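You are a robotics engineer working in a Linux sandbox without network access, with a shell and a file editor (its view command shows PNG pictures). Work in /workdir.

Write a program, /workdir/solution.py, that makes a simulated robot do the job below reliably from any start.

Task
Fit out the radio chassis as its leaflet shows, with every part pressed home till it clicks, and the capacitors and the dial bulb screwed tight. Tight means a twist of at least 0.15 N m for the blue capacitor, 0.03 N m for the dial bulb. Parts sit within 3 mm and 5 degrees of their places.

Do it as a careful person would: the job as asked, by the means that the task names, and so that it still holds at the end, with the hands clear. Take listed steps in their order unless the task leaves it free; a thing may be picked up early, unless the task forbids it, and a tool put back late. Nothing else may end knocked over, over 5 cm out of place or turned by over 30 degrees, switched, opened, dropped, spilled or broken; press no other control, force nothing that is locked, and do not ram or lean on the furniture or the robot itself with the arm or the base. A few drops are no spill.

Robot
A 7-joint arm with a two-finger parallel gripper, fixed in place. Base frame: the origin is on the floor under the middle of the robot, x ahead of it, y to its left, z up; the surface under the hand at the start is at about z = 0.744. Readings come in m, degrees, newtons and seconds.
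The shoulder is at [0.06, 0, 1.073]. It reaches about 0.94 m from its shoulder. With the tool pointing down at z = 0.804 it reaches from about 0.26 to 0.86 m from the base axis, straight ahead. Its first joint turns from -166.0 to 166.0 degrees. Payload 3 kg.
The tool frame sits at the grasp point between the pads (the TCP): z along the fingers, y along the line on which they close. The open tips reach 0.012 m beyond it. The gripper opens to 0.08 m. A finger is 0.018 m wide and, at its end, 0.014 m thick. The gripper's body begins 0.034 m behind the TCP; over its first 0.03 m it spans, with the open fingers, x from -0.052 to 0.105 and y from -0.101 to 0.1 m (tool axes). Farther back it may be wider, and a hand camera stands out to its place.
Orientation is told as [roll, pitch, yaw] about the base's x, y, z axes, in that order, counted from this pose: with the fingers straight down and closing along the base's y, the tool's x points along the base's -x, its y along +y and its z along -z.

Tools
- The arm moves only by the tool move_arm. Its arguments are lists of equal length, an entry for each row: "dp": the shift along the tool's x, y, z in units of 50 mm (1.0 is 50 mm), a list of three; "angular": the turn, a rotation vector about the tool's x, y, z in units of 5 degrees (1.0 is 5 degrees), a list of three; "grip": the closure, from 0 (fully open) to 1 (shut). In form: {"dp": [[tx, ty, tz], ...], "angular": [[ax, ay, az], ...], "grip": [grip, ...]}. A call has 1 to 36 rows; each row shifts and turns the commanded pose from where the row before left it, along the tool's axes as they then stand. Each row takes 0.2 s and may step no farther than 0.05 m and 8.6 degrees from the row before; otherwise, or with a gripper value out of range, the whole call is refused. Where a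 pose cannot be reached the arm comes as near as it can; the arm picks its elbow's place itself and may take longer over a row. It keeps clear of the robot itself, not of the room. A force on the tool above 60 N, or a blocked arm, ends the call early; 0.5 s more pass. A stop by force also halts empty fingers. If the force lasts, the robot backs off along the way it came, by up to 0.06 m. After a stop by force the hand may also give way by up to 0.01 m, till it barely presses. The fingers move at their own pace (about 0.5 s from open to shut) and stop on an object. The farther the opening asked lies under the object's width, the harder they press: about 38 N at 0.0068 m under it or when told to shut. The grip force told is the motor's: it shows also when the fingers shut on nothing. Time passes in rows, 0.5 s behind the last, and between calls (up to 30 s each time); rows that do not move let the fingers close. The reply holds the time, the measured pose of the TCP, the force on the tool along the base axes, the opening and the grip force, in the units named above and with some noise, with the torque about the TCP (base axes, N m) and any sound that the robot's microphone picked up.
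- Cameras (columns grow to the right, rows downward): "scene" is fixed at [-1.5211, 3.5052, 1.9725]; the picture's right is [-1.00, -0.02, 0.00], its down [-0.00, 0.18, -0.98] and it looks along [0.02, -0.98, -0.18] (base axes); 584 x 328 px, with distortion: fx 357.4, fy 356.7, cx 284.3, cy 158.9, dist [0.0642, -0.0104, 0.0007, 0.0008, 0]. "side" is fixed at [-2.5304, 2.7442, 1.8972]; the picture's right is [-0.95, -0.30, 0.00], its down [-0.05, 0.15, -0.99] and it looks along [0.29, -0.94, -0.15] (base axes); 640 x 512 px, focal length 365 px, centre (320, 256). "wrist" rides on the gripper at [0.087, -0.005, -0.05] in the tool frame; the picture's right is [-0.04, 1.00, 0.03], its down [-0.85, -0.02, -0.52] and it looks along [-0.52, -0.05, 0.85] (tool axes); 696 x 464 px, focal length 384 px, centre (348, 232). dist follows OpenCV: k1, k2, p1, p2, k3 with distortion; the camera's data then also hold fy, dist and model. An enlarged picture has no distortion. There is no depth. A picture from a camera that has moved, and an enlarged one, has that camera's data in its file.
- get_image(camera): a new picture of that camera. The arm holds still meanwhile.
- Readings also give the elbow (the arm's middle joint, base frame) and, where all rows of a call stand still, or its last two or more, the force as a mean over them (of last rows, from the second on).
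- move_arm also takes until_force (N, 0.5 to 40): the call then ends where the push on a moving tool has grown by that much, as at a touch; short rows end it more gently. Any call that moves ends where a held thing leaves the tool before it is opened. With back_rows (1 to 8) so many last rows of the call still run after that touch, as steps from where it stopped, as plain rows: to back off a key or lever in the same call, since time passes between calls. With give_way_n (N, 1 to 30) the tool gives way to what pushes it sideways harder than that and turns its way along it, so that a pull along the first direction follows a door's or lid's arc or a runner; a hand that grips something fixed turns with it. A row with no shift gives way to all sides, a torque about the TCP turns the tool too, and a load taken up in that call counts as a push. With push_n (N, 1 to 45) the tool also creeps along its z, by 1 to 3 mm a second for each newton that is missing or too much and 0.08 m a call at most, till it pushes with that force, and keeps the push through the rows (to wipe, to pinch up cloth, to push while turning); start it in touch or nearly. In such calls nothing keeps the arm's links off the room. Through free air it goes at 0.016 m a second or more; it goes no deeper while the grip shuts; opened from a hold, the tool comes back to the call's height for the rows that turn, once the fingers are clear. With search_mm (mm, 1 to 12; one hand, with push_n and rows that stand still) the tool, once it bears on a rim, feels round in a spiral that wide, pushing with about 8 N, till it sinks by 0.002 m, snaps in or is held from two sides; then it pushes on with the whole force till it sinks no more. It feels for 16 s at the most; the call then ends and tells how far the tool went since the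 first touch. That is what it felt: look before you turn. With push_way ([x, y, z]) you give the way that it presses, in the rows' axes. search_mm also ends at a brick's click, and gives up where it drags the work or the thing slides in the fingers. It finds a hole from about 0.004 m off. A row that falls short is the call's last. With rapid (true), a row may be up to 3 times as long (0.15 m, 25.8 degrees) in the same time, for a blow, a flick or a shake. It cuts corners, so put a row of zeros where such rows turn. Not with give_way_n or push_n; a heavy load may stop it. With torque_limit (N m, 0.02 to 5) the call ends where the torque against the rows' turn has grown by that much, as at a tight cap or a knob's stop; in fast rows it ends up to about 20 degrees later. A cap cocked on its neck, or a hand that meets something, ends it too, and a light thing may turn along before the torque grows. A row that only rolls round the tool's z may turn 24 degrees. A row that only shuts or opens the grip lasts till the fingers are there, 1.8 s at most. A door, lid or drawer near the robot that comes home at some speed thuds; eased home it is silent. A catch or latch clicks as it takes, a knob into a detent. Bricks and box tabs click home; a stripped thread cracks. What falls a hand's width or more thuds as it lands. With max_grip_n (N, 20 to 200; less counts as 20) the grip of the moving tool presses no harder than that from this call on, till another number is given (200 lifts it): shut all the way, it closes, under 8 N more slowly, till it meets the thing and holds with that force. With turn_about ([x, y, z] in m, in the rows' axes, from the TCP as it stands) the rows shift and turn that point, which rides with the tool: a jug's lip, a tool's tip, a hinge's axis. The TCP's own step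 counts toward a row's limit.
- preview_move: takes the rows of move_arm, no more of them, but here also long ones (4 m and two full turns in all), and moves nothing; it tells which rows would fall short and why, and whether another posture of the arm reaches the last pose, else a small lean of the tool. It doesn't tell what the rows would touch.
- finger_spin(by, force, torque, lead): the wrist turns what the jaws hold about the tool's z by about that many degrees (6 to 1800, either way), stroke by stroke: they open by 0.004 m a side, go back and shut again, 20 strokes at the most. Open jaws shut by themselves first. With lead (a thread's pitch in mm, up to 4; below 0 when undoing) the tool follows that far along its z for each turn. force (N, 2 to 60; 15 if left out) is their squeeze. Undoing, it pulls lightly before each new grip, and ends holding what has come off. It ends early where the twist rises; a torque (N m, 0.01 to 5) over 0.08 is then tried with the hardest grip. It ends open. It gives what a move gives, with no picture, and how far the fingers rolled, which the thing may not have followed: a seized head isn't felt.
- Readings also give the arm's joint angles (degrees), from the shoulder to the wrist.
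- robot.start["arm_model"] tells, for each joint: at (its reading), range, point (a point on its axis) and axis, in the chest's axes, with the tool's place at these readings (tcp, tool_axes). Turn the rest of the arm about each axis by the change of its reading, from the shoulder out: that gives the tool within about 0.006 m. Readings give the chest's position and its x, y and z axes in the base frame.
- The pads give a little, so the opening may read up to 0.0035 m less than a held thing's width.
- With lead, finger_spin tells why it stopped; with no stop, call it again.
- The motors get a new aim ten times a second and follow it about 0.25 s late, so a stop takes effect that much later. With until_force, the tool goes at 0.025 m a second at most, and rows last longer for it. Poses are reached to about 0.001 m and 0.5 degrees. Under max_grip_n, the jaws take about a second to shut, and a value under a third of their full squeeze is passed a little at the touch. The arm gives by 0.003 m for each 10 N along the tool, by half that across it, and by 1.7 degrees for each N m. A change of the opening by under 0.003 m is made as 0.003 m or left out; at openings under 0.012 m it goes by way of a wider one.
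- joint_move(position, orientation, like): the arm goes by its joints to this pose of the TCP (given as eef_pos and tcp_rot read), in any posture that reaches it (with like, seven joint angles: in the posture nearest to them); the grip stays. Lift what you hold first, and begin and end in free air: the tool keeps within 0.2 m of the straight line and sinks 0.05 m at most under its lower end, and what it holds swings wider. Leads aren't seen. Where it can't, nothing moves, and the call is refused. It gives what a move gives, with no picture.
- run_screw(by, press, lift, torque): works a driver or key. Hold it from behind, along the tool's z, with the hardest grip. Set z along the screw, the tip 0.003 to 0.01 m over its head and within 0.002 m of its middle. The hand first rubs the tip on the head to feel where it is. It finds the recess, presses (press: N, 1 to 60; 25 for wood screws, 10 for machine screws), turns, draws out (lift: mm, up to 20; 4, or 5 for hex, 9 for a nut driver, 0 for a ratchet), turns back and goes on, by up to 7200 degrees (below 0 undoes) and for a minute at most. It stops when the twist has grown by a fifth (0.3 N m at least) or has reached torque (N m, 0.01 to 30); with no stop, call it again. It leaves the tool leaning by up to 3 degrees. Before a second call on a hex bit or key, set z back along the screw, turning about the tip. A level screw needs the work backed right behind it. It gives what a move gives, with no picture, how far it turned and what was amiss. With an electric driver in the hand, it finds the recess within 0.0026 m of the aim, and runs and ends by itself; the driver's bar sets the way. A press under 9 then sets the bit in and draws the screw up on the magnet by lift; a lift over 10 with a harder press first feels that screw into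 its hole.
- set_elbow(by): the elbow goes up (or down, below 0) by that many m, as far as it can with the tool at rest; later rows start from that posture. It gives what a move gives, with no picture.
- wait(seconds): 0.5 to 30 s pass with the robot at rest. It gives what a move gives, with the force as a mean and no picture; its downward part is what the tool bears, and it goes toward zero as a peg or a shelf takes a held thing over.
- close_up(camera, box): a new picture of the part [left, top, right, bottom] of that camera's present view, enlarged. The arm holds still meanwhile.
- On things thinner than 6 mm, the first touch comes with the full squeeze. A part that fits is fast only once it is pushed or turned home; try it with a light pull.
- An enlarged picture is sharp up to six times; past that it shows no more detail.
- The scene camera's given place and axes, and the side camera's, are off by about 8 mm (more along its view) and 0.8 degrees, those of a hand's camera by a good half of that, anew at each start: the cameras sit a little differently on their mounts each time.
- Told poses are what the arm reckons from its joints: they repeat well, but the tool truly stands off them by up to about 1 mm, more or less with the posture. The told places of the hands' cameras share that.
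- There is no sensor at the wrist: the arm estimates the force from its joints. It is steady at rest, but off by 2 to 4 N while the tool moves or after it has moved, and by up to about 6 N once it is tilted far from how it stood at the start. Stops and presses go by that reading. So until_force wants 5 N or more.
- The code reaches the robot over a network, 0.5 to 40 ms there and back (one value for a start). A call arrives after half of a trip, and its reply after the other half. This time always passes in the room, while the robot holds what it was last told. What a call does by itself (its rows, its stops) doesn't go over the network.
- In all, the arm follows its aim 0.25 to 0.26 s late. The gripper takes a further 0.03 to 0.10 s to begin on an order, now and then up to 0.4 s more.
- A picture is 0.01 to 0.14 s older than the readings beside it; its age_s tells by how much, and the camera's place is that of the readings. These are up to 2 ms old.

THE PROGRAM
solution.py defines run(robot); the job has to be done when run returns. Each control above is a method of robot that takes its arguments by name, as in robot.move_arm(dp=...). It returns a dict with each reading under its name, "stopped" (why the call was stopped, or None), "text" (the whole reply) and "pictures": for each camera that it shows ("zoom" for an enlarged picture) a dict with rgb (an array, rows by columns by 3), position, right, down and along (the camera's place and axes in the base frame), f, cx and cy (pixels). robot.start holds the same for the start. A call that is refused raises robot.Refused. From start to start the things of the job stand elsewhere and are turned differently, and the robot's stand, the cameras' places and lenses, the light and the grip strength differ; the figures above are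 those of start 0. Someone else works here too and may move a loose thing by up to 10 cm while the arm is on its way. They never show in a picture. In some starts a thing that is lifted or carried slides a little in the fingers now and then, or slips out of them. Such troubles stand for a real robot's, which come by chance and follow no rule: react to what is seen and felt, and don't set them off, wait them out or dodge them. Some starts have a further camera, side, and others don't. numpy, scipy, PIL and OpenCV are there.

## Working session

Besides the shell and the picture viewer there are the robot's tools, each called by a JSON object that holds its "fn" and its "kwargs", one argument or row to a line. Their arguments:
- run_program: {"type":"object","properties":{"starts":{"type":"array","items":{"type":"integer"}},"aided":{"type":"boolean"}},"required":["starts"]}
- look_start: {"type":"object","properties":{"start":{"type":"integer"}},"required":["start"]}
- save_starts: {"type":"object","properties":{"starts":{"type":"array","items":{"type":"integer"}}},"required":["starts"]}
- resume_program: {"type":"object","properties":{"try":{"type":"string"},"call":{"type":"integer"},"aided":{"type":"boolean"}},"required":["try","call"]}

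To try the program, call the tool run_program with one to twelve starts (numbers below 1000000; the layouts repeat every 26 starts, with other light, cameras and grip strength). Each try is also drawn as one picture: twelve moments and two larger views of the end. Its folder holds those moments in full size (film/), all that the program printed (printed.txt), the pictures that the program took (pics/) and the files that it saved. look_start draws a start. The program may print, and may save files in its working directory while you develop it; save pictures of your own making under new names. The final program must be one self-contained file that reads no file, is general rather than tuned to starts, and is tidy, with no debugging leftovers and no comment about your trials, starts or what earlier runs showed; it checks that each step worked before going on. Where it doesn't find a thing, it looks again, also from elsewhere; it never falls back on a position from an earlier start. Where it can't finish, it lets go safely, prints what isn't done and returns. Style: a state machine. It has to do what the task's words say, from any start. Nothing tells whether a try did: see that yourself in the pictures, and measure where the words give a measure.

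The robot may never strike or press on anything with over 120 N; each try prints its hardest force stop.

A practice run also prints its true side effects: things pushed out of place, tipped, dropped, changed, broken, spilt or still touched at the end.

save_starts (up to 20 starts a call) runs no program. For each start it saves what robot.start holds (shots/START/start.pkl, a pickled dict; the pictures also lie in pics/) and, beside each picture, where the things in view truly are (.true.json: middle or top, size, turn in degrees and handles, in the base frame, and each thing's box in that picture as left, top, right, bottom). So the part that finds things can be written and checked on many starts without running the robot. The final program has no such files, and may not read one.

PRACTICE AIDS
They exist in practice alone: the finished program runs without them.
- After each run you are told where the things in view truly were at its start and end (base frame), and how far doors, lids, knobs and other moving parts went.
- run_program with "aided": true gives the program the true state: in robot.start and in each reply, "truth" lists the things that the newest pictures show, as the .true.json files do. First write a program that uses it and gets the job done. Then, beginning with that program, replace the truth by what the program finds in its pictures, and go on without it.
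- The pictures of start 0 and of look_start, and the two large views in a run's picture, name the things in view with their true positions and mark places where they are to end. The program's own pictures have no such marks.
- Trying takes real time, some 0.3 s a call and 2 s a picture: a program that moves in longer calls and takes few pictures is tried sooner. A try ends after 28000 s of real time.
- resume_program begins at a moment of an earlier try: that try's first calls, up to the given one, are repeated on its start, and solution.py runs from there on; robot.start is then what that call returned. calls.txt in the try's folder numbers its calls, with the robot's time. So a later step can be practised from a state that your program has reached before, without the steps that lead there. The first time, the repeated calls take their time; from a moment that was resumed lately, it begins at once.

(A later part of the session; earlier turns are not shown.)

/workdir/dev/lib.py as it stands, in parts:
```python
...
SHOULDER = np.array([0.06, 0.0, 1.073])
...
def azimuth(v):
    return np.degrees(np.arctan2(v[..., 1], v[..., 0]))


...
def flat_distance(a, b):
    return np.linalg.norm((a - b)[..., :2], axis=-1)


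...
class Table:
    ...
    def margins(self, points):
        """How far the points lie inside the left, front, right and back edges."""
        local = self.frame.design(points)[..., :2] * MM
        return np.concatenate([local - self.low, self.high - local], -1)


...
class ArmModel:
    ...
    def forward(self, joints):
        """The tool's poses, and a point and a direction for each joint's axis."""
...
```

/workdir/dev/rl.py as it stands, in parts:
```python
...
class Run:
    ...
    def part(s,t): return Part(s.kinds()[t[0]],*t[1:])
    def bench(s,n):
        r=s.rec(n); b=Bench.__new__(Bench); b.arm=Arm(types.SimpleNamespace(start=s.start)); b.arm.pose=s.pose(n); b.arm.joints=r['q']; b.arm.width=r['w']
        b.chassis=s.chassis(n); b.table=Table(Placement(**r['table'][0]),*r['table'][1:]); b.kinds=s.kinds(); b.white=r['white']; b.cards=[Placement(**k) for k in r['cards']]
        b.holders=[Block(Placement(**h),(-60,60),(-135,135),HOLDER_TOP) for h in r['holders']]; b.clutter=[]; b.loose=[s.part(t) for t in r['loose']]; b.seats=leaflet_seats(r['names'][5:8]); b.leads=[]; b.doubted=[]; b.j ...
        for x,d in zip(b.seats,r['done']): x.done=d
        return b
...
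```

{"fn": "run_program", "kwargs": {
  "starts": [20,21,22,23,24,25,168,148]
}}

```text
start 20: the program ran to its end; ended at 1991 s after 1265 calls; force stops 0; side effects: none; picture: runs/043_start20/film.png
truly, at the start (base frame, m): radio chassis middle [0.602, -0.004, 0.784], turned -89.0 degrees; red valve middle [0.449, 0.035, 0.75], turned -142.0 degrees; grey valve middle [0.482, 0.283, 0.75], turned 74.0 degrees; gold valve middle [0.444, 0.206, 0.749], turned 133.0 degrees; small glass valve middle [0.782, 0.335, 0.743], turned -34.0 degrees; small glass valve middle [0.778, 0.016, 0.743], turned 154.0 degrees; screening can middle [0.743, -0.059, 0.749], turned -160.0 degrees; screening can middle [0.442, -0.128, 0.749], turned 154.0 degrees; screening can middle [0.405, -0.362, 0.749], turned 13.0 degrees; copper coil middle [0.527, 0.364, 0.749], turned 173.0 degrees; copper coil middle [0.458, 0.127, 0.749], turned -116.0 degrees; blue capacitor middle [0.337, -0.164, 0.747], turned -16.0 degrees; blue capacitor middle [0.764, -0.165, 0.747], turned -145.0 degrees; dial bulb middle [0.814, -0.298, 0.74], turned 128.0 degrees; white fuse middle [0.674, -0.289, 0.762], turned 75.0 degrees; black aerial rod middle [0.725, -0.303, 0.762], turned -107.0 degrees
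truly, at the end (base frame, m): radio chassis middle [0.601, -0.004, 0.784], turned -89.0 degrees; red valve middle [0.664, 0.009, 0.824], turned -71.0 degrees; grey valve middle [0.663, -0.049, 0.824], turned -135.0 degrees; gold valve middle [0.601, -0.009, 0.824], turned -169.0 degrees; small glass valve middle [0.536, 0.122, 0.81], turned -135.0 degrees; small glass valve middle [0.537, -0.005, 0.81], turned -133.0 degrees; small glass valve middle [0.54, -0.131, 0.81], turned -31.0 degrees; screening can middle [0.536, 0.122, 0.811], turned 48.0 degrees; screening can middle [0.537, -0.005, 0.811], turned -150.0 degrees; screening can middle [0.539, -0.131, 0.811], turned -164.0 degrees; copper coil middle [0.537, 0.058, 0.812], turned -47.0 degrees; copper coil middle [0.538, -0.068, 0.812], turned -79.0 degrees; blue capacitor middle [0.602, -0.071, 0.816], turned -99.0 degrees; blue capacitor middle [0.602, -0.132, 0.816], turned -149.0 degrees; dial bulb middle [0.6, 0.05, 0.798], turned -122.0 degrees; white fuse middle [0.599, 0.112, 0.794], turned 91.0 degrees
screening can: it is not seen between the fingers
set_down: stopped in row 7: the held thing left the tool; the commanded pose is now the measured one
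press: the part does not click
press: the part does not click
press: the part does not click
All parts are fitted.

start 21: the program ran to its end; ended at 2172 s after 1345 calls; force stops 0; side effects: none; picture: runs/043_start21/film.png
truly, at the start (base frame, m): radio chassis middle [0.483, 0.476, 0.792], turned -42.0 degrees; red valve middle [0.381, 0.372, 0.757], turned -109.0 degrees; grey valve middle [0.304, 0.439, 0.757], turned 150.0 degrees; gold valve middle [0.165, 0.553, 0.757], turned -44.0 degrees; small glass valve middle [0.592, 0.592, 0.751], turned -141.0 degrees; small glass valve middle [0.525, 0.629, 0.751], turned 89.0 degrees; screening can middle [0.516, 0.184, 0.757], turned -169.0 degrees; screening can middle [0.622, 0.312, 0.783], turned 38.0 degrees; screening can middle [0.83, 0.299, 0.757], turned -71.0 degrees; copper coil middle [0.146, 0.638, 0.757], turned 44.0 degrees; blue capacitor middle [0.431, 0.286, 0.755], turned 109.0 degrees; blue capacitor middle [0.772, 0.193, 0.755], turned -8.0 degrees; dial bulb middle [0.692, 0.523, 0.748], turned -105.0 degrees; white fuse middle [0.719, 0.366, 0.769], turned 135.0 degrees; black aerial rod middle [0.757, 0.403, 0.77], turned 135.0 degrees; parts holder middle [0.68, 0.327, 0.756], turned -45.0 degrees
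truly, at the end (base frame, m): radio chassis middle [0.469, 0.456, 0.792], turned -46.0 degrees; red valve middle [0.506, 0.509, 0.832], turned -110.0 degrees; grey valve middle [0.546, 0.468, 0.832], turned 94.0 degrees; gold valve middle [0.472, 0.453, 0.832], turned -120.0 degrees; small glass valve middle [0.334, 0.503, 0.818], turned -136.0 degrees; small glass valve middle [0.424, 0.412, 0.818], turned -112.0 degrees; small glass valve middle [0.513, 0.321, 0.818], turned -168.0 degrees; screening can middle [0.334, 0.503, 0.82], turned -112.0 degrees; screening can middle [0.423, 0.412, 0.82], turned -3.0 degrees; screening can middle [0.512, 0.32, 0.82], turned -170.0 degrees; copper coil middle [0.379, 0.457, 0.821], turned -3.0 degrees; copper coil middle [0.468, 0.366, 0.821], turned -89.0 degrees; blue capacitor middle [0.559, 0.364, 0.825], turned 43.0 degrees; blue capacitor middle [0.516, 0.408, 0.825], turned 81.0 degrees; dial bulb middle [0.431, 0.495, 0.806], turned 101.0 degrees; white fuse middle [0.386, 0.54, 0.802], turned 134.0 degrees
capacitor: it is not seen between the fingers
insert: stopped in row 4: the held thing left the tool; the commanded pose is now the measured one
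grey valve: the fingers have not shut on it
press: the part does not click
press: the part does not click
All parts are fitted.

start 22: the program ran to its end; ended at 1571 s after 931 calls; force stops 0; side effects: none; picture: runs/043_start22/film.png
truly, at the start (base frame, m): radio chassis middle [0.606, 0.123, 0.78], turned -77.0 degrees; grey valve middle [0.433, 0.24, 0.746], turned 71.0 degrees; gold valve middle [0.756, 0.322, 0.746], turned 13.0 degrees; small glass valve middle [0.741, 0.2, 0.74], turned 20.0 degrees; screening can middle [0.782, 0.035, 0.746], turned -2.0 degrees; screening can middle [0.752, -0.241, 0.746], turned 15.0 degrees; screening can middle [0.418, 0.116, 0.746], turned 119.0 degrees; copper coil middle [0.457, 0.332, 0.749], turned 151.0 degrees; copper coil middle [0.798, 0.506, 0.746], turned -162.0 degrees; blue capacitor middle [0.488, -0.055, 0.744], turned 165.0 degrees; blue capacitor middle [0.881, -0.128, 0.744], turned -95.0 degrees; dial bulb middle [0.528, -0.21, 0.737], turned -11.0 degrees; white fuse middle [0.741, -0.081, 0.758], turned 104.0 degrees; black aerial rod middle [0.791, -0.068, 0.758], turned 104.0 degrees; parts holder middle [0.69, -0.093, 0.745], turned -76.0 degrees; valve holder middle [0.606, 0.399, 0.738], turned -81.0 degrees
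truly, at the end (base frame, m): radio chassis middle [0.606, 0.122, 0.78], turned -77.0 degrees; copper coil middle [0.798, 0.506, 0.746], turned -162.0 degrees; white fuse middle [0.581, 0.232, 0.79], turned 103.0 degrees; black aerial rod middle [0.643, 0.234, 0.828], turned 103.0 degrees; red locking wedge middle [0.633, 0.564, 0.749], turned -79.0 degrees; valve holder middle [0.606, 0.399, 0.738], turned -81.0 degrees; bookplate leaflet middle [0.795, 0.775, 0.857], turned -75.0 degrees; radio leaflet middle [0.917, 0.198, 0.857], turned -80.0 degrees; letter b block middle [0.547, 0.573, 0.742], turned -71.0 degrees; star block middle [0.61, 0.676, 0.742], turned -21.0 degrees
choose: the hand does not get at the coil
choose: the hand does not get at the coil
choose: the hand does not get at the coil
choose: the hand does not get at the coil
choose: the hand does not get at the coil
choose: the hand does not get at the coil
choose: the hand does not get at the coil
Not fitted: coil, screening can, screening can, screening can

start 23: the program ran to its end; ended at 1895 s after 1166 calls; force stops 0; side effects: none; picture: runs/043_start23/film.png
truly, at the start (base frame, m): radio chassis middle [0.605, -0.07, 0.796], turned -98.0 degrees; red valve middle [0.437, -0.07, 0.761], turned -45.0 degrees; grey valve middle [0.466, 0.001, 0.761], turned 164.0 degrees; gold valve middle [0.656, 0.281, 0.762], turned 96.0 degrees; small glass valve middle [0.478, 0.161, 0.755], turned 128.0 degrees; small glass valve middle [0.785, -0.06, 0.755], turned 174.0 degrees; screening can middle [0.777, 0.0, 0.761], turned -104.0 degrees; copper coil middle [0.472, 0.294, 0.761], turned -169.0 degrees; copper coil middle [0.538, 0.249, 0.761], turned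 82.0 degrees; blue capacitor middle [0.412, -0.117, 0.759], turned 20.0 degrees; blue capacitor middle [0.75, -0.133, 0.759], turned 50.0 degrees; dial bulb middle [0.632, -0.277, 0.769], turned 130.0 degrees; white fuse middle [0.665, -0.321, 0.773], turned 83.0 degrees; valve holder middle [0.689, 0.178, 0.753], turned -100.0 degrees; letter e block middle [0.605, 0.339, 0.757], turned -57.0 degrees; letter b block middle [0.7, 0.356, 0.757], turned -114.0 degrees
truly, at the end (base frame, m): radio chassis middle [0.604, -0.069, 0.796], turned -99.0 degrees; red valve middle [0.668, -0.067, 0.835], turned -114.0 degrees; grey valve middle [0.66, -0.123, 0.835], turned -14.0 degrees; gold valve middle [0.603, -0.075, 0.835], turned 81.0 degrees; small glass valve middle [0.561, 0.065, 0.822], turned -128.0 degrees; small glass valve middle [0.523, -0.185, 0.822], turned -71.0 degrees; small glass valve middle [0.542, -0.06, 0.822], turned -27.0 degrees; screening can middle [0.561, 0.064, 0.823], turned -12.0 degrees; screening can middle [0.542, -0.06, 0.823], turned 38.0 degrees; screening can middle [0.523, -0.184, 0.823], turned -135.0 degrees; copper coil middle [0.552, 0.002, 0.824], turned 4.0 degrees; copper coil middle [0.533, -0.122, 0.824], turned -136.0 degrees; blue capacitor middle [0.594, -0.136, 0.828], turned 50.0 degrees; blue capacitor middle [0.585, -0.196, 0.828], turned -89.0 degrees; dial bulb middle [0.612, -0.016, 0.809], turned 89.0 degrees; white fuse middle [0.622, 0.045, 0.806], turned -99.0 degrees
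gold valve: it is not seen between the fingers
All parts are fitted.

start 24: the program ran to its end; ended at 1039 s after 776 calls; force stops 0; side effects: none; picture: runs/043_start24/film.png
truly, at the start (base frame, m): radio chassis middle [0.392, -0.449, 0.794], turned -143.0 degrees; grey valve middle [0.457, -0.193, 0.761], turned 40.0 degrees; gold valve middle [0.688, -0.358, 0.794], turned -133.0 degrees; screening can middle [0.142, -0.442, 0.761], turned 49.0 degrees; screening can middle [0.307, -0.323, 0.761], turned -107.0 degrees; blue capacitor middle [0.389, -0.63, 0.759], turned -180.0 degrees; blue capacitor middle [0.222, -0.522, 0.759], turned 121.0 degrees; dial bulb middle [0.255, -0.788, 0.752], turned -77.0 degrees; white fuse middle [0.218, -0.674, 0.773], turned -148.0 degrees; black aerial rod middle [0.247, -0.716, 0.773], turned 34.0 degrees; parts holder middle [0.189, -0.631, 0.761], turned -146.0 degrees
truly, at the end (base frame, m): radio chassis middle [0.391, -0.449, 0.794], turned -143.0 degrees; red valve middle [0.627, -0.497, 0.761], turned -33.0 degrees; grey valve middle [0.457, -0.193, 0.761], turned 40.0 degrees; gold valve middle [0.688, -0.358, 0.794], turned -133.0 degrees; small glass valve middle [0.666, -0.229, 0.756], turned -86.0 degrees; copper coil middle [0.806, -0.469, 0.761], turned -139.0 degrees; star block middle [0.846, -0.277, 0.758], turned -106.0 degrees; red locking wedge middle [0.762, -0.278, 0.764], turned -131.0 degrees; letter s block middle [0.825, -0.2, 0.757], turned -127.0 degrees; bookplate leaflet middle [1.102, -0.317, 0.872], turned -142.0 degrees; spacing bar middle [0.974, -0.209, 0.754], turned -168.0 degrees; valve holder middle [0.629, -0.337, 0.754], turned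 -136.0 degrees; radio leaflet middle [0.621, -0.658, 0.872], turned -146.0 degrees
press: stopped in row 2: the held thing left the tool; the commanded pose is now the measured one
Not fitted: fuse, aerial rod, capacitor, capacitor, gold valve, grey valve, red valve, glass valve, glass valve, glass valve, coil, coil, screening can, screening can, screening can

start 25: the program ran to its end; ended at 1770 s after 1131 calls; force stops 1, the hardest at 60 N; side effects: none; picture: runs/043_start25/film.png
truly, at the start (base frame, m): radio chassis middle [0.495, 0.32, 0.796], turned -150.0 degrees; red valve middle [0.708, 0.426, 0.763], turned -74.0 degrees; gold valve middle [0.337, 0.575, 0.763], turned -45.0 degrees; screening can middle [0.567, 0.02, 0.763], turned -54.0 degrees; screening can middle [0.788, 0.326, 0.763], turned -137.0 degrees; screening can middle [0.848, 0.091, 0.763], turned 46.0 degrees; copper coil middle [0.292, 0.374, 0.762], turned -111.0 degrees; blue capacitor middle [0.698, 0.231, 0.76], turned -117.0 degrees; blue capacitor middle [0.557, 0.116, 0.76], turned 172.0 degrees; dial bulb middle [0.721, 0.008, 0.754], turned -159.0 degrees; white fuse middle [0.798, 0.184, 0.774], turned -54.0 degrees; black aerial rod middle [0.838, 0.214, 0.774], turned 127.0 degrees; parts holder middle [0.757, 0.152, 0.762], turned -53.0 degrees
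truly, at the end (base frame, m): radio chassis middle [0.494, 0.32, 0.796], turned -150.0 degrees; red valve middle [0.534, 0.274, 0.833], turned -119.0 degrees; gold valve middle [0.488, 0.246, 0.833], turned -59.0 degrees; grey valve middle [0.49, 0.317, 0.833], turned -81.0 degrees; small glass valve middle [0.361, 0.31, 0.82], turned 78.0 degrees; small glass valve middle [0.567, 0.432, 0.82], turned -101.0 degrees; small glass valve middle [0.464, 0.371, 0.82], turned -74.0 degrees; screening can middle [0.567, 0.432, 0.821], turned -44.0 degrees; screening can middle [0.464, 0.371, 0.821], turned 120.0 degrees; screening can middle [0.361, 0.31, 0.821], turned -5.0 degrees; copper coil middle [0.516, 0.401, 0.822], turned -23.0 degrees; copper coil middle [0.412, 0.341, 0.822], turned -53.0 degrees; blue capacitor middle [0.44, 0.287, 0.826], turned 79.0 degrees; blue capacitor middle [0.39, 0.258, 0.826], turned 129.0 degrees; dial bulb middle [0.539, 0.346, 0.808], turned 83.0 degrees; white fuse middle [0.59, 0.376, 0.805], turned 30.0 degrees
All parts are fitted.

start 168: the program ran to its end; ended at 1966 s after 1212 calls; force stops 0; side effects: none; picture: runs/043_start168/film.png
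truly, at the start (base frame, m): radio chassis middle [0.522, -0.32, 0.782], turned -120.0 degrees; red valve middle [0.498, -0.092, 0.749], turned -160.0 degrees; grey valve middle [0.709, -0.24, 0.748], turned -140.0 degrees; gold valve middle [0.847, -0.083, 0.748], turned -105.0 degrees; small glass valve middle [0.611, 0.074, 0.742], turned 118.0 degrees; small glass valve middle [0.528, 0.016, 0.742], turned -123.0 degrees; screening can middle [0.432, -0.195, 0.748], turned 32.0 degrees; copper coil middle [0.675, 0.021, 0.748], turned -48.0 degrees; copper coil middle [0.836, -0.163, 0.748], turned 43.0 degrees; letter e block middle [0.69, 0.082, 0.745], turned -97.0 degrees; valve holder middle [0.672, -0.104, 0.74], turned -121.0 degrees; letter l block middle [0.641, 0.166, 0.744], turned -113.0 degrees; letter b block middle [0.761, 0.025, 0.744], turned -131.0 degrees; letter s block middle [0.734, 0.146, 0.744], turned -97.0 degrees; red locking wedge middle [0.811, -0.02, 0.749], turned -143.0 degrees
truly, at the end (base frame, m): radio chassis middle [0.521, -0.32, 0.782], turned -120.0 degrees; red valve middle [0.58, -0.341, 0.821], turned 93.0 degrees; grey valve middle [0.552, -0.39, 0.821], turned 64.0 degrees; gold valve middle [0.518, -0.324, 0.821], turned 41.0 degrees; small glass valve middle [0.467, -0.288, 0.808], turned 137.0 degrees; small glass valve middle [0.53, -0.181, 0.808], turned -171.0 degrees; small glass valve middle [0.403, -0.395, 0.808], turned 137.0 degrees; screening can middle [0.53, -0.18, 0.809], turned -164.0 degrees; screening can middle [0.467, -0.288, 0.809], turned -144.0 degrees; screening can middle [0.404, -0.396, 0.809], turned 147.0 degrees; copper coil middle [0.498, -0.234, 0.81], turned -111.0 degrees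; copper coil middle [0.435, -0.342, 0.81], turned -113.0 degrees; blue capacitor middle [0.487, -0.377, 0.814], turned 94.0 degrees; blue capacitor middle [0.457, -0.429, 0.814], turned 51.0 degrees; dial bulb middle [0.548, -0.273, 0.796], turned -176.0 degrees; white fuse middle [0.579, -0.22, 0.793], turned 60.0 degrees
dial bulb: it is not seen between the fingers
press: the part does not click
press: the part does not click
All parts are fitted.

start 148: the program ran to its end; ended at 1122 s after 833 calls; force stops 0; side effects: none; picture: runs/043_start148/film.png
truly, at the start (base frame, m): radio chassis middle [0.479, -0.117, 0.78], turned 161.0 degrees; red valve middle [0.473, 0.069, 0.746], turned 156.0 degrees; grey valve middle [0.794, 0.167, 0.746], turned -19.0 degrees; gold valve middle [0.521, 0.155, 0.746], turned -177.0 degrees; small glass valve middle [0.605, 0.186, 0.74], turned 125.0 degrees; small glass valve middle [0.783, -0.071, 0.74], turned 18.0 degrees; small glass valve middle [0.798, -0.202, 0.74], turned 102.0 degrees; screening can middle [0.408, -0.393, 0.746], turned -166.0 degrees; screening can middle [0.736, -0.156, 0.746], turned 2.0 degrees; copper coil middle [0.714, -0.228, 0.746], turned 4.0 degrees; copper coil middle [0.729, -0.084, 0.746], turned -108.0 degrees; blue capacitor middle [0.736, -0.309, 0.744], turned -107.0 degrees; blue capacitor middle [0.591, -0.544, 0.744], turned -5.0 degrees; dial bulb middle [0.683, -0.308, 0.737], turned 57.0 degrees; white fuse middle [0.702, -0.44, 0.758], turned 83.0 degrees; black aerial rod middle [0.754, -0.446, 0.758], turned 83.0 degrees
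truly, at the end (base frame, m): radio chassis middle [0.479, -0.117, 0.78], turned 161.0 degrees; red valve middle [0.473, 0.069, 0.746], turned 156.0 degrees; grey valve middle [0.794, 0.167, 0.746], turned -19.0 degrees; gold valve middle [0.521, 0.155, 0.746], turned -177.0 degrees; screening can middle [0.408, -0.393, 0.746], turned -166.0 degrees; screening can middle [0.331, -0.395, 0.746], turned -90.0 degrees; blue capacitor middle [0.591, -0.544, 0.744], turned -5.0 degrees; parts holder middle [0.649, -0.434, 0.745], turned -97.0 degrees
truly, parts that move: blue card box right front ear turns from 90 (shut) to 0 (open) degrees: -0 at the start, -0 to -0 on the way, -0 at the end; blue card box right back ear turns from 90 (shut) to 0 (open) degrees: 0 at the start, 0 to 0 on the way, 0 at the end; blue card box right side turns from 90 (shut) to 0 (open) degrees: 0 at the start, 0 to 0 on the way, 0 at the end
press: stopped in row 2: the held thing left the tool; the commanded pose is now the measured one
Not fitted: fuse, aerial rod, capacitor, capacitor, gold valve, grey valve, red valve, glass valve, glass valve, glass valve, coil, coil, screening can, screening can, screening can
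```

```bash
cd /workdir; grep -n -A200 "INSPECT fuse" runs/043_start24/log.txt | head -75 | cut -c1-230
```

```text
43:[331s #190 p51 cpu30] INSPECT fuse
44-   saw aerial rod s0.53 tilt 90 at [ 0.247 -0.716  0.772]
45-   saw fuse s0.50 tilt 90 at [ 0.218 -0.674  0.774]
46-   grasp fuse use0 c3.9 skew-0 lean-20 roll-0 at [ 3.  0. 12.] w9.4 open23 xyz [ 0.218 -0.674  0.774]
47-[341s #196 p53 cpu31] PICK fuse
48-   sight pick fuse s0.54 tilt 90 at [ 0.218 -0.675  0.774] off [-0.2 -0.6 -0.1]
49-      #203 move_arm {} [ 217.2 -674.8  786. ] F [0.4, -0.4, -1.2] T [0.14, 0.07, -0.08] w 0.0078 | mean force: [0.39, -0.41, -1.15]
50-[351s #204 p54 cpu31] INSERT fuse
51-   held fuse s0.54 tilt 90 at [ 0.481 -0.383  0.871] | prior fuse s0.50 tilt 90 at [ 0.481 -0.382  0.871] slid 0.3
52-   chassis True moved [0.2 0.  0.2] -0.0 err []
53-   held fuse s0.59 tilt 90 at [ 0.48  -0.382  0.821] | prior fuse s0.54 tilt 90 at [ 0.48  -0.382  0.821] slid 0.3
54-   chassis False moved [0. 0. 0.] 0.0 err []
55-      #215 move_arm {'until_force': 7} [ 479.1 -382.6  821.6] F [-0.7, 0.8, -3.7] T [-0.02, -0.03, -0.21] w 0.0078 | stopped in row 7: UF
56-   short 5.2 aside [0.6 0.2]
57-[364s #215 p56 cpu31] PRESS fuse
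58-      #216 move_arm {'push_n': 10} [ 478.8 -382.7  819.2] F [-2.2, 3.4, 9.1] T [-0.06, -0.06, -0.2] w 0.0078 | mean force: [-2.29, 3.39, 8.39]
59-      #217 move_arm {'push_n': 18} [ 478.8 -382.7  819.1] F [-2.7, 4.7, 18.4] T [-0.05, -0.07, -0.2] w 0.0078 | mean force: [-2.78, 4.63, 17.28]
60-      #218 move_arm {'push_n': 26} [ 478.9 -382.7  816.5] F [-3.4, 4.1, 26.2] T [0.05, -0.02, -0.19] w 0.0078 | mean force: [-3.69, 4.21, 24.48] / heard: snap
61-      #219 move_arm {'until_force': 7} [ 478.9 -382.7  816.5] F [-1.3, 1.9, 0.8] T [-0.08, 0.0, -0.17] w 0.0078 | stopped in row 1: UF
62-      #221 move_arm {} [ 478.2 -381.4  829.7] F [1.4, 1.2, -2.0] T [-0.03, 0.35, -0.02] w 0.0147 | stopped in row 2: the held thing left the tool; the commanded pose is now the measured one
63-   !! SETBACK stopped in row 2: the held thing left the tool; the commanded pose is now the measured one [ 0.478 -0.381  0.83 ] [ -61.   26.   16.  124.   26.   31. -106.]
64-[371s #221 p56 cpu31] RECOVER fuse
65-[373s #222 p56 cpu31] SURVEY fuse
66-   MISSING {'capacitor': 1}
67-   found [('screening can', 0.59), ('screening can', 0.54), ('grey valve', 0.52), ('screening can', 0.49), ('coil', 0.49), ('coil', 0.48), ('red valve', 0.43), ('aerial rod', 0.54), ('gold valve', 0.41), ('glass valve', 0.4), (
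68:[488s #330 p92 cpu51] INSPECT fuse
69-   MISSING {'fuse': 1, 'capacitor': 1}
70-[515s #336 p94 cpu52] SEARCH fuse
71-   MISSING {'fuse': 1, 'capacitor': 1}
72-[527s #348 p98 cpu53] SURVEY fuse
73-   MISSING {'fuse': 1}
74-   found [('screening can', 0.6), ('screening can', 0.59), ('grey valve', 0.52), ('screening can', 0.52), ('coil', 0.49), ('coil', 0.47), ('gold valve', 0.45), ('aerial rod', 0.54), ('red valve', 0.37), ('capacitor', 0.37), ('c
75-[631s #444 p130 cpu68] SURVEY fuse
76-   MISSING {'fuse': 1, 'capacitor': 1}
77-   found [('screening can', 0.62), ('screening can', 0.55), ('grey valve', 0.53), ('screening can', 0.52), ('aerial rod', 0.56), ('coil', 0.43), ('gold valve', 0.42), ('red valve', 0.41), ('coil', 0.39), ('capacitor', 0.4), ('g
78-[751s #546 p164 cpu83] SURVEY fuse
79-   MISSING {'fuse': 1}
80-   found [('screening can', 0.6), ('screening can', 0.54), ('screening can', 0.53), ('coil', 0.51), ('grey valve', 0.5), ('coil', 0.49), ('gold valve', 0.44), ('aerial rod', 0.54), ('red valve', 0.41), ('capacitor', 0.37), ('ca
81-[872s #648 p198 cpu99] SURVEY fuse
82-   found [('screening can', 0.57), ('screening can', 0.54), ('grey valve', 0.52), ('screening can', 0.51), ('coil', 0.49), ('red valve', 0.42), ('gold valve', 0.41), ('aerial rod', 0.52), ('capacitor', 0.39), ('glass valve', 0.
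83:[1001s #757 p234 cpu116] INSPECT fuse
84-   MISSING {'fuse': 1}
85-[1026s #763 p236 cpu117] SEARCH fuse
86-   MISSING {'fuse': 1}
87-[1037s #775 p240 cpu118] FINISH fuse
88-[1039s #776 p240 cpu118] END 307 ['fuse', 'aerial rod', 'capacitor', 'capacitor', 'gold valve', 'grey valve', 'red valve', 'glass valve', 'glass valve', 'glass valve', 'coil', 'coil', 'screening can', 'screening can', 'screenin
```

```bash
cd /workdir && grep -n -A200 "INSPECT fuse" runs/043_start148/log.txt | head -60 | cut -c1-230
```

```text
43:[353s #202 p54 cpu28] INSPECT fuse
44-   saw aerial rod s0.69 tilt 90 at [ 0.754 -0.446  0.758]
45-   saw fuse s0.66 tilt 90 at [ 0.702 -0.44   0.758]
46-   grasp fuse use2 c9.5 skew0 lean20 roll-0 at [ 3. -0. 12.] w9.7 open24 xyz [ 0.702 -0.44   0.758]
47-[361s #208 p56 cpu29] PICK fuse
48-   sight pick fuse s0.59 tilt 90 at [ 0.702 -0.44   0.758] off [-0.2  0.2 -0. ]
49-      #216 move_arm {} [ 702.9 -439.8  771. ] F [-2.0, 0.4, 0.0] T [-0.17, -0.16, 0.17] w 0.0081 | mean force: [-2.1, 0.69, 0.05]
50-[373s #217 p57 cpu29] SET_DOWN fuse
51-      #222 move_arm {'until_force': 7} [424.  269.2 747.8] F [-0.8, 2.7, 1.2] T [-0.4, -0.2, 0.17] w 0.0081 | stopped in row 12: UF
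52:[389s #224 p57 cpu29] INSPECT fuse
53-   saw fuse s0.46 tilt 90 at [0.424 0.269 0.734]
54-   grasp fuse use0 c7.0 skew0 lean10 roll-0 at [-1.  0. 12.] w9.7 open24 xyz [0.424 0.269 0.734]
55-[398s #231 p59 cpu30] PICK fuse
56-   sight pick fuse s0.66 tilt 90 at [0.424 0.269 0.734] off [-0.1  0.   0. ]
57-      #238 move_arm {} [424.8 267.8 746.2] F [0.6, 1.4, 1.2] T [-0.16, 0.04, 0.1] w 0.0081 | mean force: [0.68, 1.41, 1.25]
58-[409s #239 p60 cpu30] INSERT fuse
59-   held fuse s0.57 tilt 90 at [ 0.587 -0.154  0.83 ] | prior fuse s0.46 tilt 90 at [ 0.587 -0.154  0.83 ] slid 0.0
60-   chassis True moved [ 0.6 -0.1  0. ] -0.02 err []
61-   held fuse s0.58 tilt 90 at [ 0.588 -0.154  0.806] | prior fuse s0.57 tilt 90 at [ 0.588 -0.154  0.806] slid 0.3
62-   chassis True moved [0.1 0.  0. ] 0.01 err []
63-      #250 move_arm {'until_force': 7} [ 588.6 -154.3  804.8] F [-0.2, -0.2, 0.7] T [-0.05, -0.04, 0.15] w 0.0081 | stopped in row 11: UF
64-   short 2.9 aside [ 0.9 -0.1]
65-[424s #250 p62 cpu30] PRESS fuse
66-      #251 move_arm {'push_n': 10} [ 588.4 -154.5  802.6] F [0.4, -0.2, 6.8] T [-0.03, 0.07, 0.18] w 0.0081 | mean force: [-0.14, -0.11, 7.14] / heard: snap
67-      #254 move_arm {} [ 587.5 -153.7  821.8] F [-0.4, -0.4, -2.2] T [0.04, -0.08, 0.06] w 0.0152 | stopped in row 2: the held thing left the tool; the commanded pose is now the measured one
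68-   !! SETBACK stopped in row 2: the held thing left the tool; the commanded pose is now the measured one [ 0.588 -0.154  0.822] [ -46.   26.   25.  132.  -36.   17. -151.]
69-[428s #254 p62 cpu30] RECOVER fuse
70-[430s #255 p62 cpu30] SURVEY fuse
71-   MISSING {'fuse': 1}
72-   found [('screening can', 0.73), ('screening can', 0.69), ('screening can', 0.65), ('grey valve', 0.63), ('coil', 0.62), ('coil', 0.59), ('capacitor', 0.6), ('gold valve', 0.57), ('red valve', 0.55), ('aerial rod', 0.69), ('c
73-[561s #376 p102 cpu48] SURVEY fuse
74-   MISSING {'fuse': 1}
75-   found [('screening can', 0.66), ('screening can', 0.66), ('grey valve', 0.66), ('screening can', 0.64), ('coil', 0.63), ('coil', 0.62), ('gold valve', 0.58), ('red valve', 0.55), ('capacitor', 0.56), ('capacitor', 0.56), ('a
76-[692s #484 p138 cpu64] SURVEY fuse
77-   MISSING {'fuse': 1}
78-   found [('screening can', 0.71), ('screening can', 0.7), ('screening can', 0.67), ('grey valve', 0.65), ('coil', 0.64), ('coil', 0.6), ('capacitor', 0.6), ('gold valve', 0.55), ('red valve', 0.55), ('capacitor', 0.55), ('aeri
79-[831s #601 p177 cpu81] SURVEY fuse
80-   MISSING {'fuse': 1}
81-   found [('screening can', 0.71), ('screening can', 0.68), ('grey valve', 0.66), ('coil', 0.66), ('screening can', 0.66), ('coil', 0.63), ('gold valve', 0.59), ('capacitor', 0.57), ('red valve', 0.53), ('aerial rod', 0.67), ('
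82-[966s #712 p214 cpu96] SURVEY fuse
83-   MISSING {'fuse': 1}
84-   found [('screening can', 0.75), ('screening can', 0.71), ('screening can', 0.69), ('grey valve', 0.66), ('coil', 0.63), ('coil', 0.62), ('capacitor', 0.6), ('gold valve', 0.55), ('red valve', 0.54), ('capacitor', 0.53), ('ae
85-[1108s #832 p254 cpu112] FINISH fuse
86-[1122s #833 p254 cpu112] END 325 ['fuse', 'aerial rod', 'capacitor', 'capacitor', 'gold valve', 'grey valve', 'red valve', 'glass valve', 'glass valve', 'glass valve', 'coil', 'coil', 'screening can', 'screening can', 'screenin
```

```bash
cd /workdir && sed -n 217,223p runs/043_start24/calls.txt; sed -n 250,256p runs/043_start148/calls.txt; for r in 043_start20 043_start21 043_start22 043_start23 043_start25 043_start168 040_start122; do grep -A7 "PRESS fuse" runs/$r/log.txt | grep -E "PRESS|CHECK|snap" | cut -c1-90; done; grep -n "held thing left" runs/0*/log.txt | grep -v " w 0.0 " | grep move_arm | cut -c1-150 | head
```

```text
217 366.9 s move_arm
218 368.2 s move_arm
219 369.0 s move_arm
220 370.3 s move_arm
221 371.1 s move_arm
222 373.2 s move_arm
223 374.9 s move_arm
250 423.9 s move_arm
251 425.3 s move_arm
252 426.0 s move_arm
253 427.1 s move_arm
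254 427.9 s move_arm
255 430.0 s move_arm
256 433.6 s move_arm
[362s #222 p58 cpu28] PRESS fuse
      #223 move_arm {'push_n': 10} [599.2 111.2 806.5] F [1.4, -1.5, 9.5] T [0.0, 0.2, 0.0
[367s #226 p58 cpu28] CHECK fuse
[406s #244 p63 cpu42] PRESS fuse
      #246 move_arm {'push_n': 18} [384.4 542.1 814.8] F [-2.9, -0.7, 13.3] T [0.01, -0.29
[411s #249 p63 cpu42] CHECK fuse
[368s #212 p55 cpu28] PRESS fuse
      #214 move_arm {'push_n': 18} [581.9 232.3 801.8] F [-1.6, 1.5, 15.6] T [-0.29, -0.03
[375s #217 p55 cpu28] CHECK fuse
[330s #194 p53 cpu34] PRESS fuse
      #196 move_arm {'push_n': 18} [621.   43.4 818.3] F [-2.8, 0.1, 16.7] T [-0.03, -0.09
[336s #199 p53 cpu34] CHECK fuse
[373s #229 p60 cpu27] PRESS fuse
      #231 move_arm {'push_n': 18} [590.3 375.7 818.3] F [0.4, -0.6, 12.8] T [0.01, 0.04, 
[379s #234 p60 cpu27] CHECK fuse
[381s #235 p61 cpu31] PRESS fuse
      #237 move_arm {'push_n': 18} [ 579.1 -220.4  805.3] F [-1.6, 2.5, 13.2] T [-0.23, 0.
[387s #240 p61 cpu31] CHECK fuse
[417s #246 p62 cpu27] PRESS fuse
      #248 move_arm {'push_n': 18} [ 587.7 -153.5  803.6] F [-0.7, -2.7, 16.8] T [0.07, 0.
[423s #251 p62 cpu27] CHECK fuse
runs/040_start121/log.txt:416:      #960 move_arm {} [372.5 498.4 790.2] F [0.0, -0.2, -1.9] T [0.03, 0.16, 0.13] w 0.0202 | stopped in row 4: the hel
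runs/043_start148/log.txt:67:      #254 move_arm {} [ 587.5 -153.7  821.8] F [-0.4, -0.4, -2.2] T [0.04, -0.08, 0.06] w 0.0152 | stopped in row 2: the
runs/043_start24/log.txt:62:      #221 move_arm {} [ 478.2 -381.4  829.7] F [1.4, 1.2, -2.0] T [-0.03, 0.35, -0.02] w 0.0147 | stopped in row 2: the h
```

```bash
cd /workdir && grep -n -B3 -A12 "INSPECT coil" runs/043_start22/log.txt | tail -60 | cut -c1-200 | head -70; sed -n 1,8p runs/043_start22/log.txt | cut -c1-500
```

```text
360-[1355s #809 p159 cpu55] PICK coil
361-   sight pick coil s0.64 tilt 98 at [0.457 0.332 0.75 ] off [ 0.   0.1 -0.1]
362-      #816 move_arm {} [453.4 330.  756.9] F [-0.7, 1.8, -0.1] T [0.07, -0.11, -0.1] w 0.0292 | mean force: [-0.77, 1.73, -0.01]
363-[1368s #817 p160 cpu55] SET_DOWN coil
364-      #821 move_arm {'until_force': 7} [369.5 390.9 753.6] F [-0.3, 0.4, 1.9] T [0.19, 0.0, -0.05] w 0.0292 | stopped in row 13: UF
365:[1378s #823 p160 cpu55] INSPECT coil
366-   saw coil s0.73 tilt 90 at [0.373 0.392 0.746]
367-   grasp coil use1 c3.1 skew0 lean45 roll0 at [10.  0. 14.] w30.6 open45 xyz [0.373 0.392 0.746]
368-[1385s #830 p162 cpu56] PICK coil
369-   sight pick coil s0.66 tilt 90 at [0.373 0.391 0.745] off [ 0.1 -0.4 -0.1]
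370-      #837 move_arm {} [356.  392.2 748.9] F [-0.5, 1.2, 0.7] T [-0.08, 0.07, 0.04] w 0.0299 | mean force: [-0.37, 1.23, 0.89]
371-[1401s #838 p163 cpu56] SET_DOWN coil
372-   held coil s0.82 tilt 0 at [0.373 0.39  0.822] | prior coil s0.73 tilt 0 at [0.373 0.391 0.822] slid 0.9
373-      #844 move_arm {'until_force': 7} [375.8 388.5 778. ] F [2.6, 2.4, 3.5] T [-0.16, -0.01, 0.07] w 0.0299 | stopped in row 13: UF
374:[1414s #846 p164 cpu56] INSPECT coil
375-   saw coil s0.44 tilt 0 at [0.374 0.391 0.761]
376-   grasp coil use0 c0.4 skew-0 lean90 roll0 at [-0. -0. 23.] w30.6 open45 xyz [0.374 0.391 0.761]
377-[1425s #853 p166 cpu58] PICK coil
378-   sight pick coil s0.58 tilt 0 at [0.374 0.391 0.761] off [-0.1 -0.1  0.1]
379-      #860 move_arm {} [374.  390.5 784.4] F [-0.6, 2.1, 0.9] T [-0.05, -0.13, 0.09] w 0.0302 | mean force: [-0.52, 1.94, 0.93]
380-[1437s #861 p167 cpu58] INSERT coil
381-   held coil s0.78 tilt 0 at [0.534 0.169 0.91 ] | prior coil s0.44 tilt 0 at [0.534 0.168 0.91 ] slid 0.4
382-   chassis True moved [-0.8 -0.   0. ] 0.11 err []
383-   held coil s0.79 tilt 0 at [0.533 0.169 0.823] | prior coil s0.78 tilt 0 at [0.533 0.169 0.823] slid 0.3
384-   chassis True moved [-0.1 -0.1 -0. ] -0.07 err []
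385-      #872 move_arm {'until_force': 7} [532.5 167.8 831.6] F [-0.5, 3.4, 1.5] T [-0.11, -0.25, 0.02] w 0.0302 | stopped in row 11: UF
386-   short 1.0 aside [-0.3 -0.3]
--
394-[1461s #880 p169 cpu58] CHECK coil
395-   chassis True moved [0.2 0.1 0.1] -0.0 err []
396-   sight check coil s0.77 tilt 0 at [0.533 0.169 0.807] off [ 0.1  0.  -0.1]
397:[1462s #882 p170 cpu61] INSPECT coil
398-   saw coil s0.67 tilt 90 at [0.798 0.506 0.746]
399-   !! SETBACK the hand does not get at the coil [0.777 0.47  0.888] [  23.   66.   21.   50.  -27.   48. -130.]
400-[1474s #888 p172 cpu65] RECOVER coil
401:[1480s #889 p172 cpu67] INSPECT coil
402-   saw coil s0.66 tilt 90 at [0.798 0.506 0.746]
403-   !! SETBACK the hand does not get at the coil [0.778 0.47  0.887] [  24.   67.   21.   48.  -27.   48. -130.]
404-[1489s #895 p174 cpu71] RECOVER coil
405:[1495s #896 p174 cpu74] INSPECT coil
406-   saw coil s0.66 tilt 90 at [0.798 0.506 0.746]
407-   !! SETBACK the hand does not get at the coil [0.777 0.469 0.887] [  23.   66.   21.   50.  -27.   48. -130.]
408-[1505s #902 p176 cpu78] RECOVER coil
409:[1511s #903 p176 cpu81] INSPECT coil
410-   saw coil s0.65 tilt 91 at [0.798 0.506 0.746]
411-   !! SETBACK the hand does not get at the coil [0.777 0.469 0.886] [  23.   66.   21.   50.  -27.   48. -130.]
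412-[1520s #909 p178 cpu85] RECOVER coil
413:[1526s #910 p178 cpu87] INSPECT coil
414-   saw coil s0.67 tilt 90 at [0.798 0.506 0.746]
415-   !! SETBACK the hand does not get at the coil [0.777 0.469 0.887] [  23.   66.   21.   49.  -27.   48. -130.]
416-[1535s #916 p180 cpu91] RECOVER coil
417:[1541s #917 p180 cpu94] INSPECT coil
418-   saw coil s0.65 tilt 90 at [0.798 0.506 0.746]
419-   !! SETBACK the hand does not get at the coil [0.776 0.469 0.887] [  23.   66.   21.   50.  -28.   48. -130.]
420-[1550s #923 p182 cpu98] RECOVER coil
421:[1556s #924 p182 cpu100] INSPECT coil
422-   saw coil s0.66 tilt 90 at [0.798 0.506 0.746]
423-   !! SETBACK the hand does not get at the coil [0.777 0.469 0.887] [  23.   66.   21.   49.  -27.   48. -130.]
424-[1564s #930 p184 cpu104] FINISH coil
425-[1571s #931 p184 cpu104] END 271 ['coil', 'screening can', 'screening can', 'screening can']
[0s #0 p0 cpu0] OVERLOOK dial bulb
[25s #19 p6 cpu3] SURVEY dial bulb
   found [('screening can', 0.77), ('capacitor', 0.77), ('grey valve', 0.74), ('screening can', 0.74), ('dial bulb', 0.84), ('coil', 0.7), ('screening can', 0.69), ('gold valve', 0.68), ('capacitor', 0.67), ('coil', 0.62), ('red valve', 0.58), ('aerial rod', 0.72), ('glass valve', 0.56), ('glass valve', 0.53), ('fuse', 0.6), ('glass valve', 0.51)] scale 0.9562581420963063
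[124s #109 p36 cpu23] READ dial bulb
    ['gold valve', 'grey valve', 'red valve']
[145s #112 p37 cpu23] INSPECT dial bulb
   saw dial bulb s0.83 tilt 89 at [ 0.528 -0.21   0.738]
   grasp dial bulb use2 c9.1 skew0 lean-0 roll-0 at [-6.  0.  9.] w13.0 open27 xyz [ 0.528 -0.21   0.738]
```

```bash
cd /workdir/dev && export OMP_NUM_THREADS=1 && python3 rl.py 043_start22 171 172 043_start24 56 59 && cat > t59.py <<'E'
from rl import *
R=Run('043_start22'); b=R.bench(174); part=[p for p in b.loose if p.kind.name=='coil'][0]
print(part.centre,part.axis,azimuth(part.axis),azimuth(part.centre-SHOULDER),np.linalg.norm(part.centre-SHOULDER),flat_distance(part.centre,SHOULDER))
M=b.arm.model
print(M.pivots, M.tool.position, R.start['arm_model']['range'])
q=np.zeros((1,7)); 
best=[]
for j4 in (20,27,33,38,42,50):
    j6=np.radians(np.arange(0,200,1.0)); q=np.zeros((len(j6),7)); q[:,3]=np.radians(j4); q[:,5]=j6
    d=np.linalg.norm(M.forward(q)[0].position-SHOULDER,axis=1); print(j4,d.max(),np.degrees(j6[d.argmax()]))
print(b.table.margins(part.centre))
E
python3 t59.py
```

```text
[0.7985 0.5056 0.7458] [-0.3112  0.9503 -0.0067] 108.13370719444198 34.39674060794438 0.9528962835056076 0.8949759577339527
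[[ 0.0599  0.0001  1.0729]
 [ 0.0599  0.0001  1.0729]
 [-0.057  -0.0263  1.3653]
 [ 0.0169 -0.0074  1.3966]
 [ 0.3653  0.0786  1.2368]
 [ 0.3653  0.0786  1.2368]
 [ 0.4509  0.0995  1.1299]] [0.451  0.0996 1.0299] [[-164.0, 164.0], [-99.0, 99.0], [-164.0, 164.0], [6.0, 174.0], [-164.0, 164.0], [-33.0, 179.0], [-209.0, 119.0]]
20 0.9430373666956217 14.0
27 0.9442653387044345 11.0
33 0.9432024043697286 8.0
38 0.9408232537053711 6.000000000000001
42 0.9379489619709811 4.0
50 0.9296163492739244 0.0
[1.1402 0.6189 0.8198 0.1811]
```

View /workdir/pics/m.png

```text
The path /workdir/pics/m.png does not exist. Please provide a valid path.
```

```bash
cd /workdir && cat dev/util.py | head -40; ls pics dev/pics 2>&1 | head; df -h /workdir | tail -1
```

```text
import sys,pickle,time
sys.path.insert(0,'/workdir/dev')
import os
if os.path.exists("/workdir/pics/m.png"): os.remove("/workdir/pics/m.png")
from lib import *
import lib
np.set_printoptions(suppress=True,linewidth=200,precision=4)
def load(s):
    D=pickle.load(open(f'/workdir/data/s{s}.pkl','rb'))
    for a,b in zip(D['S'],D['S'][1:]):
        if 'p' not in b: b['p']=a['p']; b['rpy']=a['rpy']
    return D
def mkview(x,err=np.zeros(6)):
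    return DV(x['pic'],Pose(np.array(x['p']),Rotation.from_euler('xyz',x['rpy'],degrees=True).as_matrix()@TOOL_DOWN),x.get('w',0.08),err)
def views(D,tags,err=np.zeros(6)): return [mkview(x,err) for x in D['S'] if x['tag'] in tags]
def tr(D,n): return [t for t in D['T'] if t['name']==n]
def tile(ims,cols,out='/workdir/pics/m.png'):
    H=max(i.shape[0] for i in ims);W=max(i.shape[1] for i in ims)
    ims=[cv2.copyMakeBorder(i,0,H-i.shape[0],0,W-i.shape[1],0) for i in ims]
    while len(ims)%cols: ims.append(np.zeros_like(ims[0]))
    cv2.imwrite(out,np.vstack([np.hstack(ims[i:i+cols]) for i in range(0,len(ims),cols)]))
def bgr(rgb): return np.ascontiguousarray(np.clip(rgb[...,::-1]*255,0,255).astype(np.uint8))
NAMES={'dial bulb':'dial bulb','white fuse':'fuse','black aerial rod':'aerial rod','red valve':'red valve','gold valve':'gold valve','grey valve':'grey valve','blue capacitor':'capacitor','small glass valve':'glass valve','copper coil':'coil','screening can':'screening can'}
def crop(v,part,size=150,label='',gain=1.2):
    u=v.project(part.centre); r=(part.kind.length*0.6+0.006)*v.f/((part.centre-v.eye)@v.axes[:,2]); k=size/2/r
    M=np.float32([[k,0,size/2-k*u[0]],[0,k,size/2-k*u[1]]]); im=cv2.warpAffine(bgr(v.rgb*gain),M,(size,size))
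    for p in v.project(part.outline(v.eye)[0]):
        x,y=np.round(M@[*p,1]).astype(int)
        if 0<=x<size and 0<=y<size: im[y,x]=(0,255,0)
    cv2.putText(im,label,(2,11),0,0.38,(255,255,255),1); return im
def pmap(f,xs):
    import multiprocessing as mp
    cv2.setNumThreads(1)
    with mp.get_context('fork').Pool(2) as p: return p.map(f,xs,1)

class DV(View):
    def __init__(s,pic,*a): View.__init__(s,pic,*a); s.raw=pic['rgb']
    @property
    def rgb(s): return s.raw/255
NEW=[100,101,102,105,106,107,109,111,119]
ls: cannot access 'dev/pics': No such file or directory
pics:
m2.png
n.png
old.png
/dev/vda        252G   12G   71G  14% /
```

```bash
cd /workdir/dev && export OMP_NUM_THREADS=1 && python3 rl.py 043_start22 171 172 043_start24 56 57 && ls ../pics
```

```text
m.png
m2.png
n.png
old.png
```

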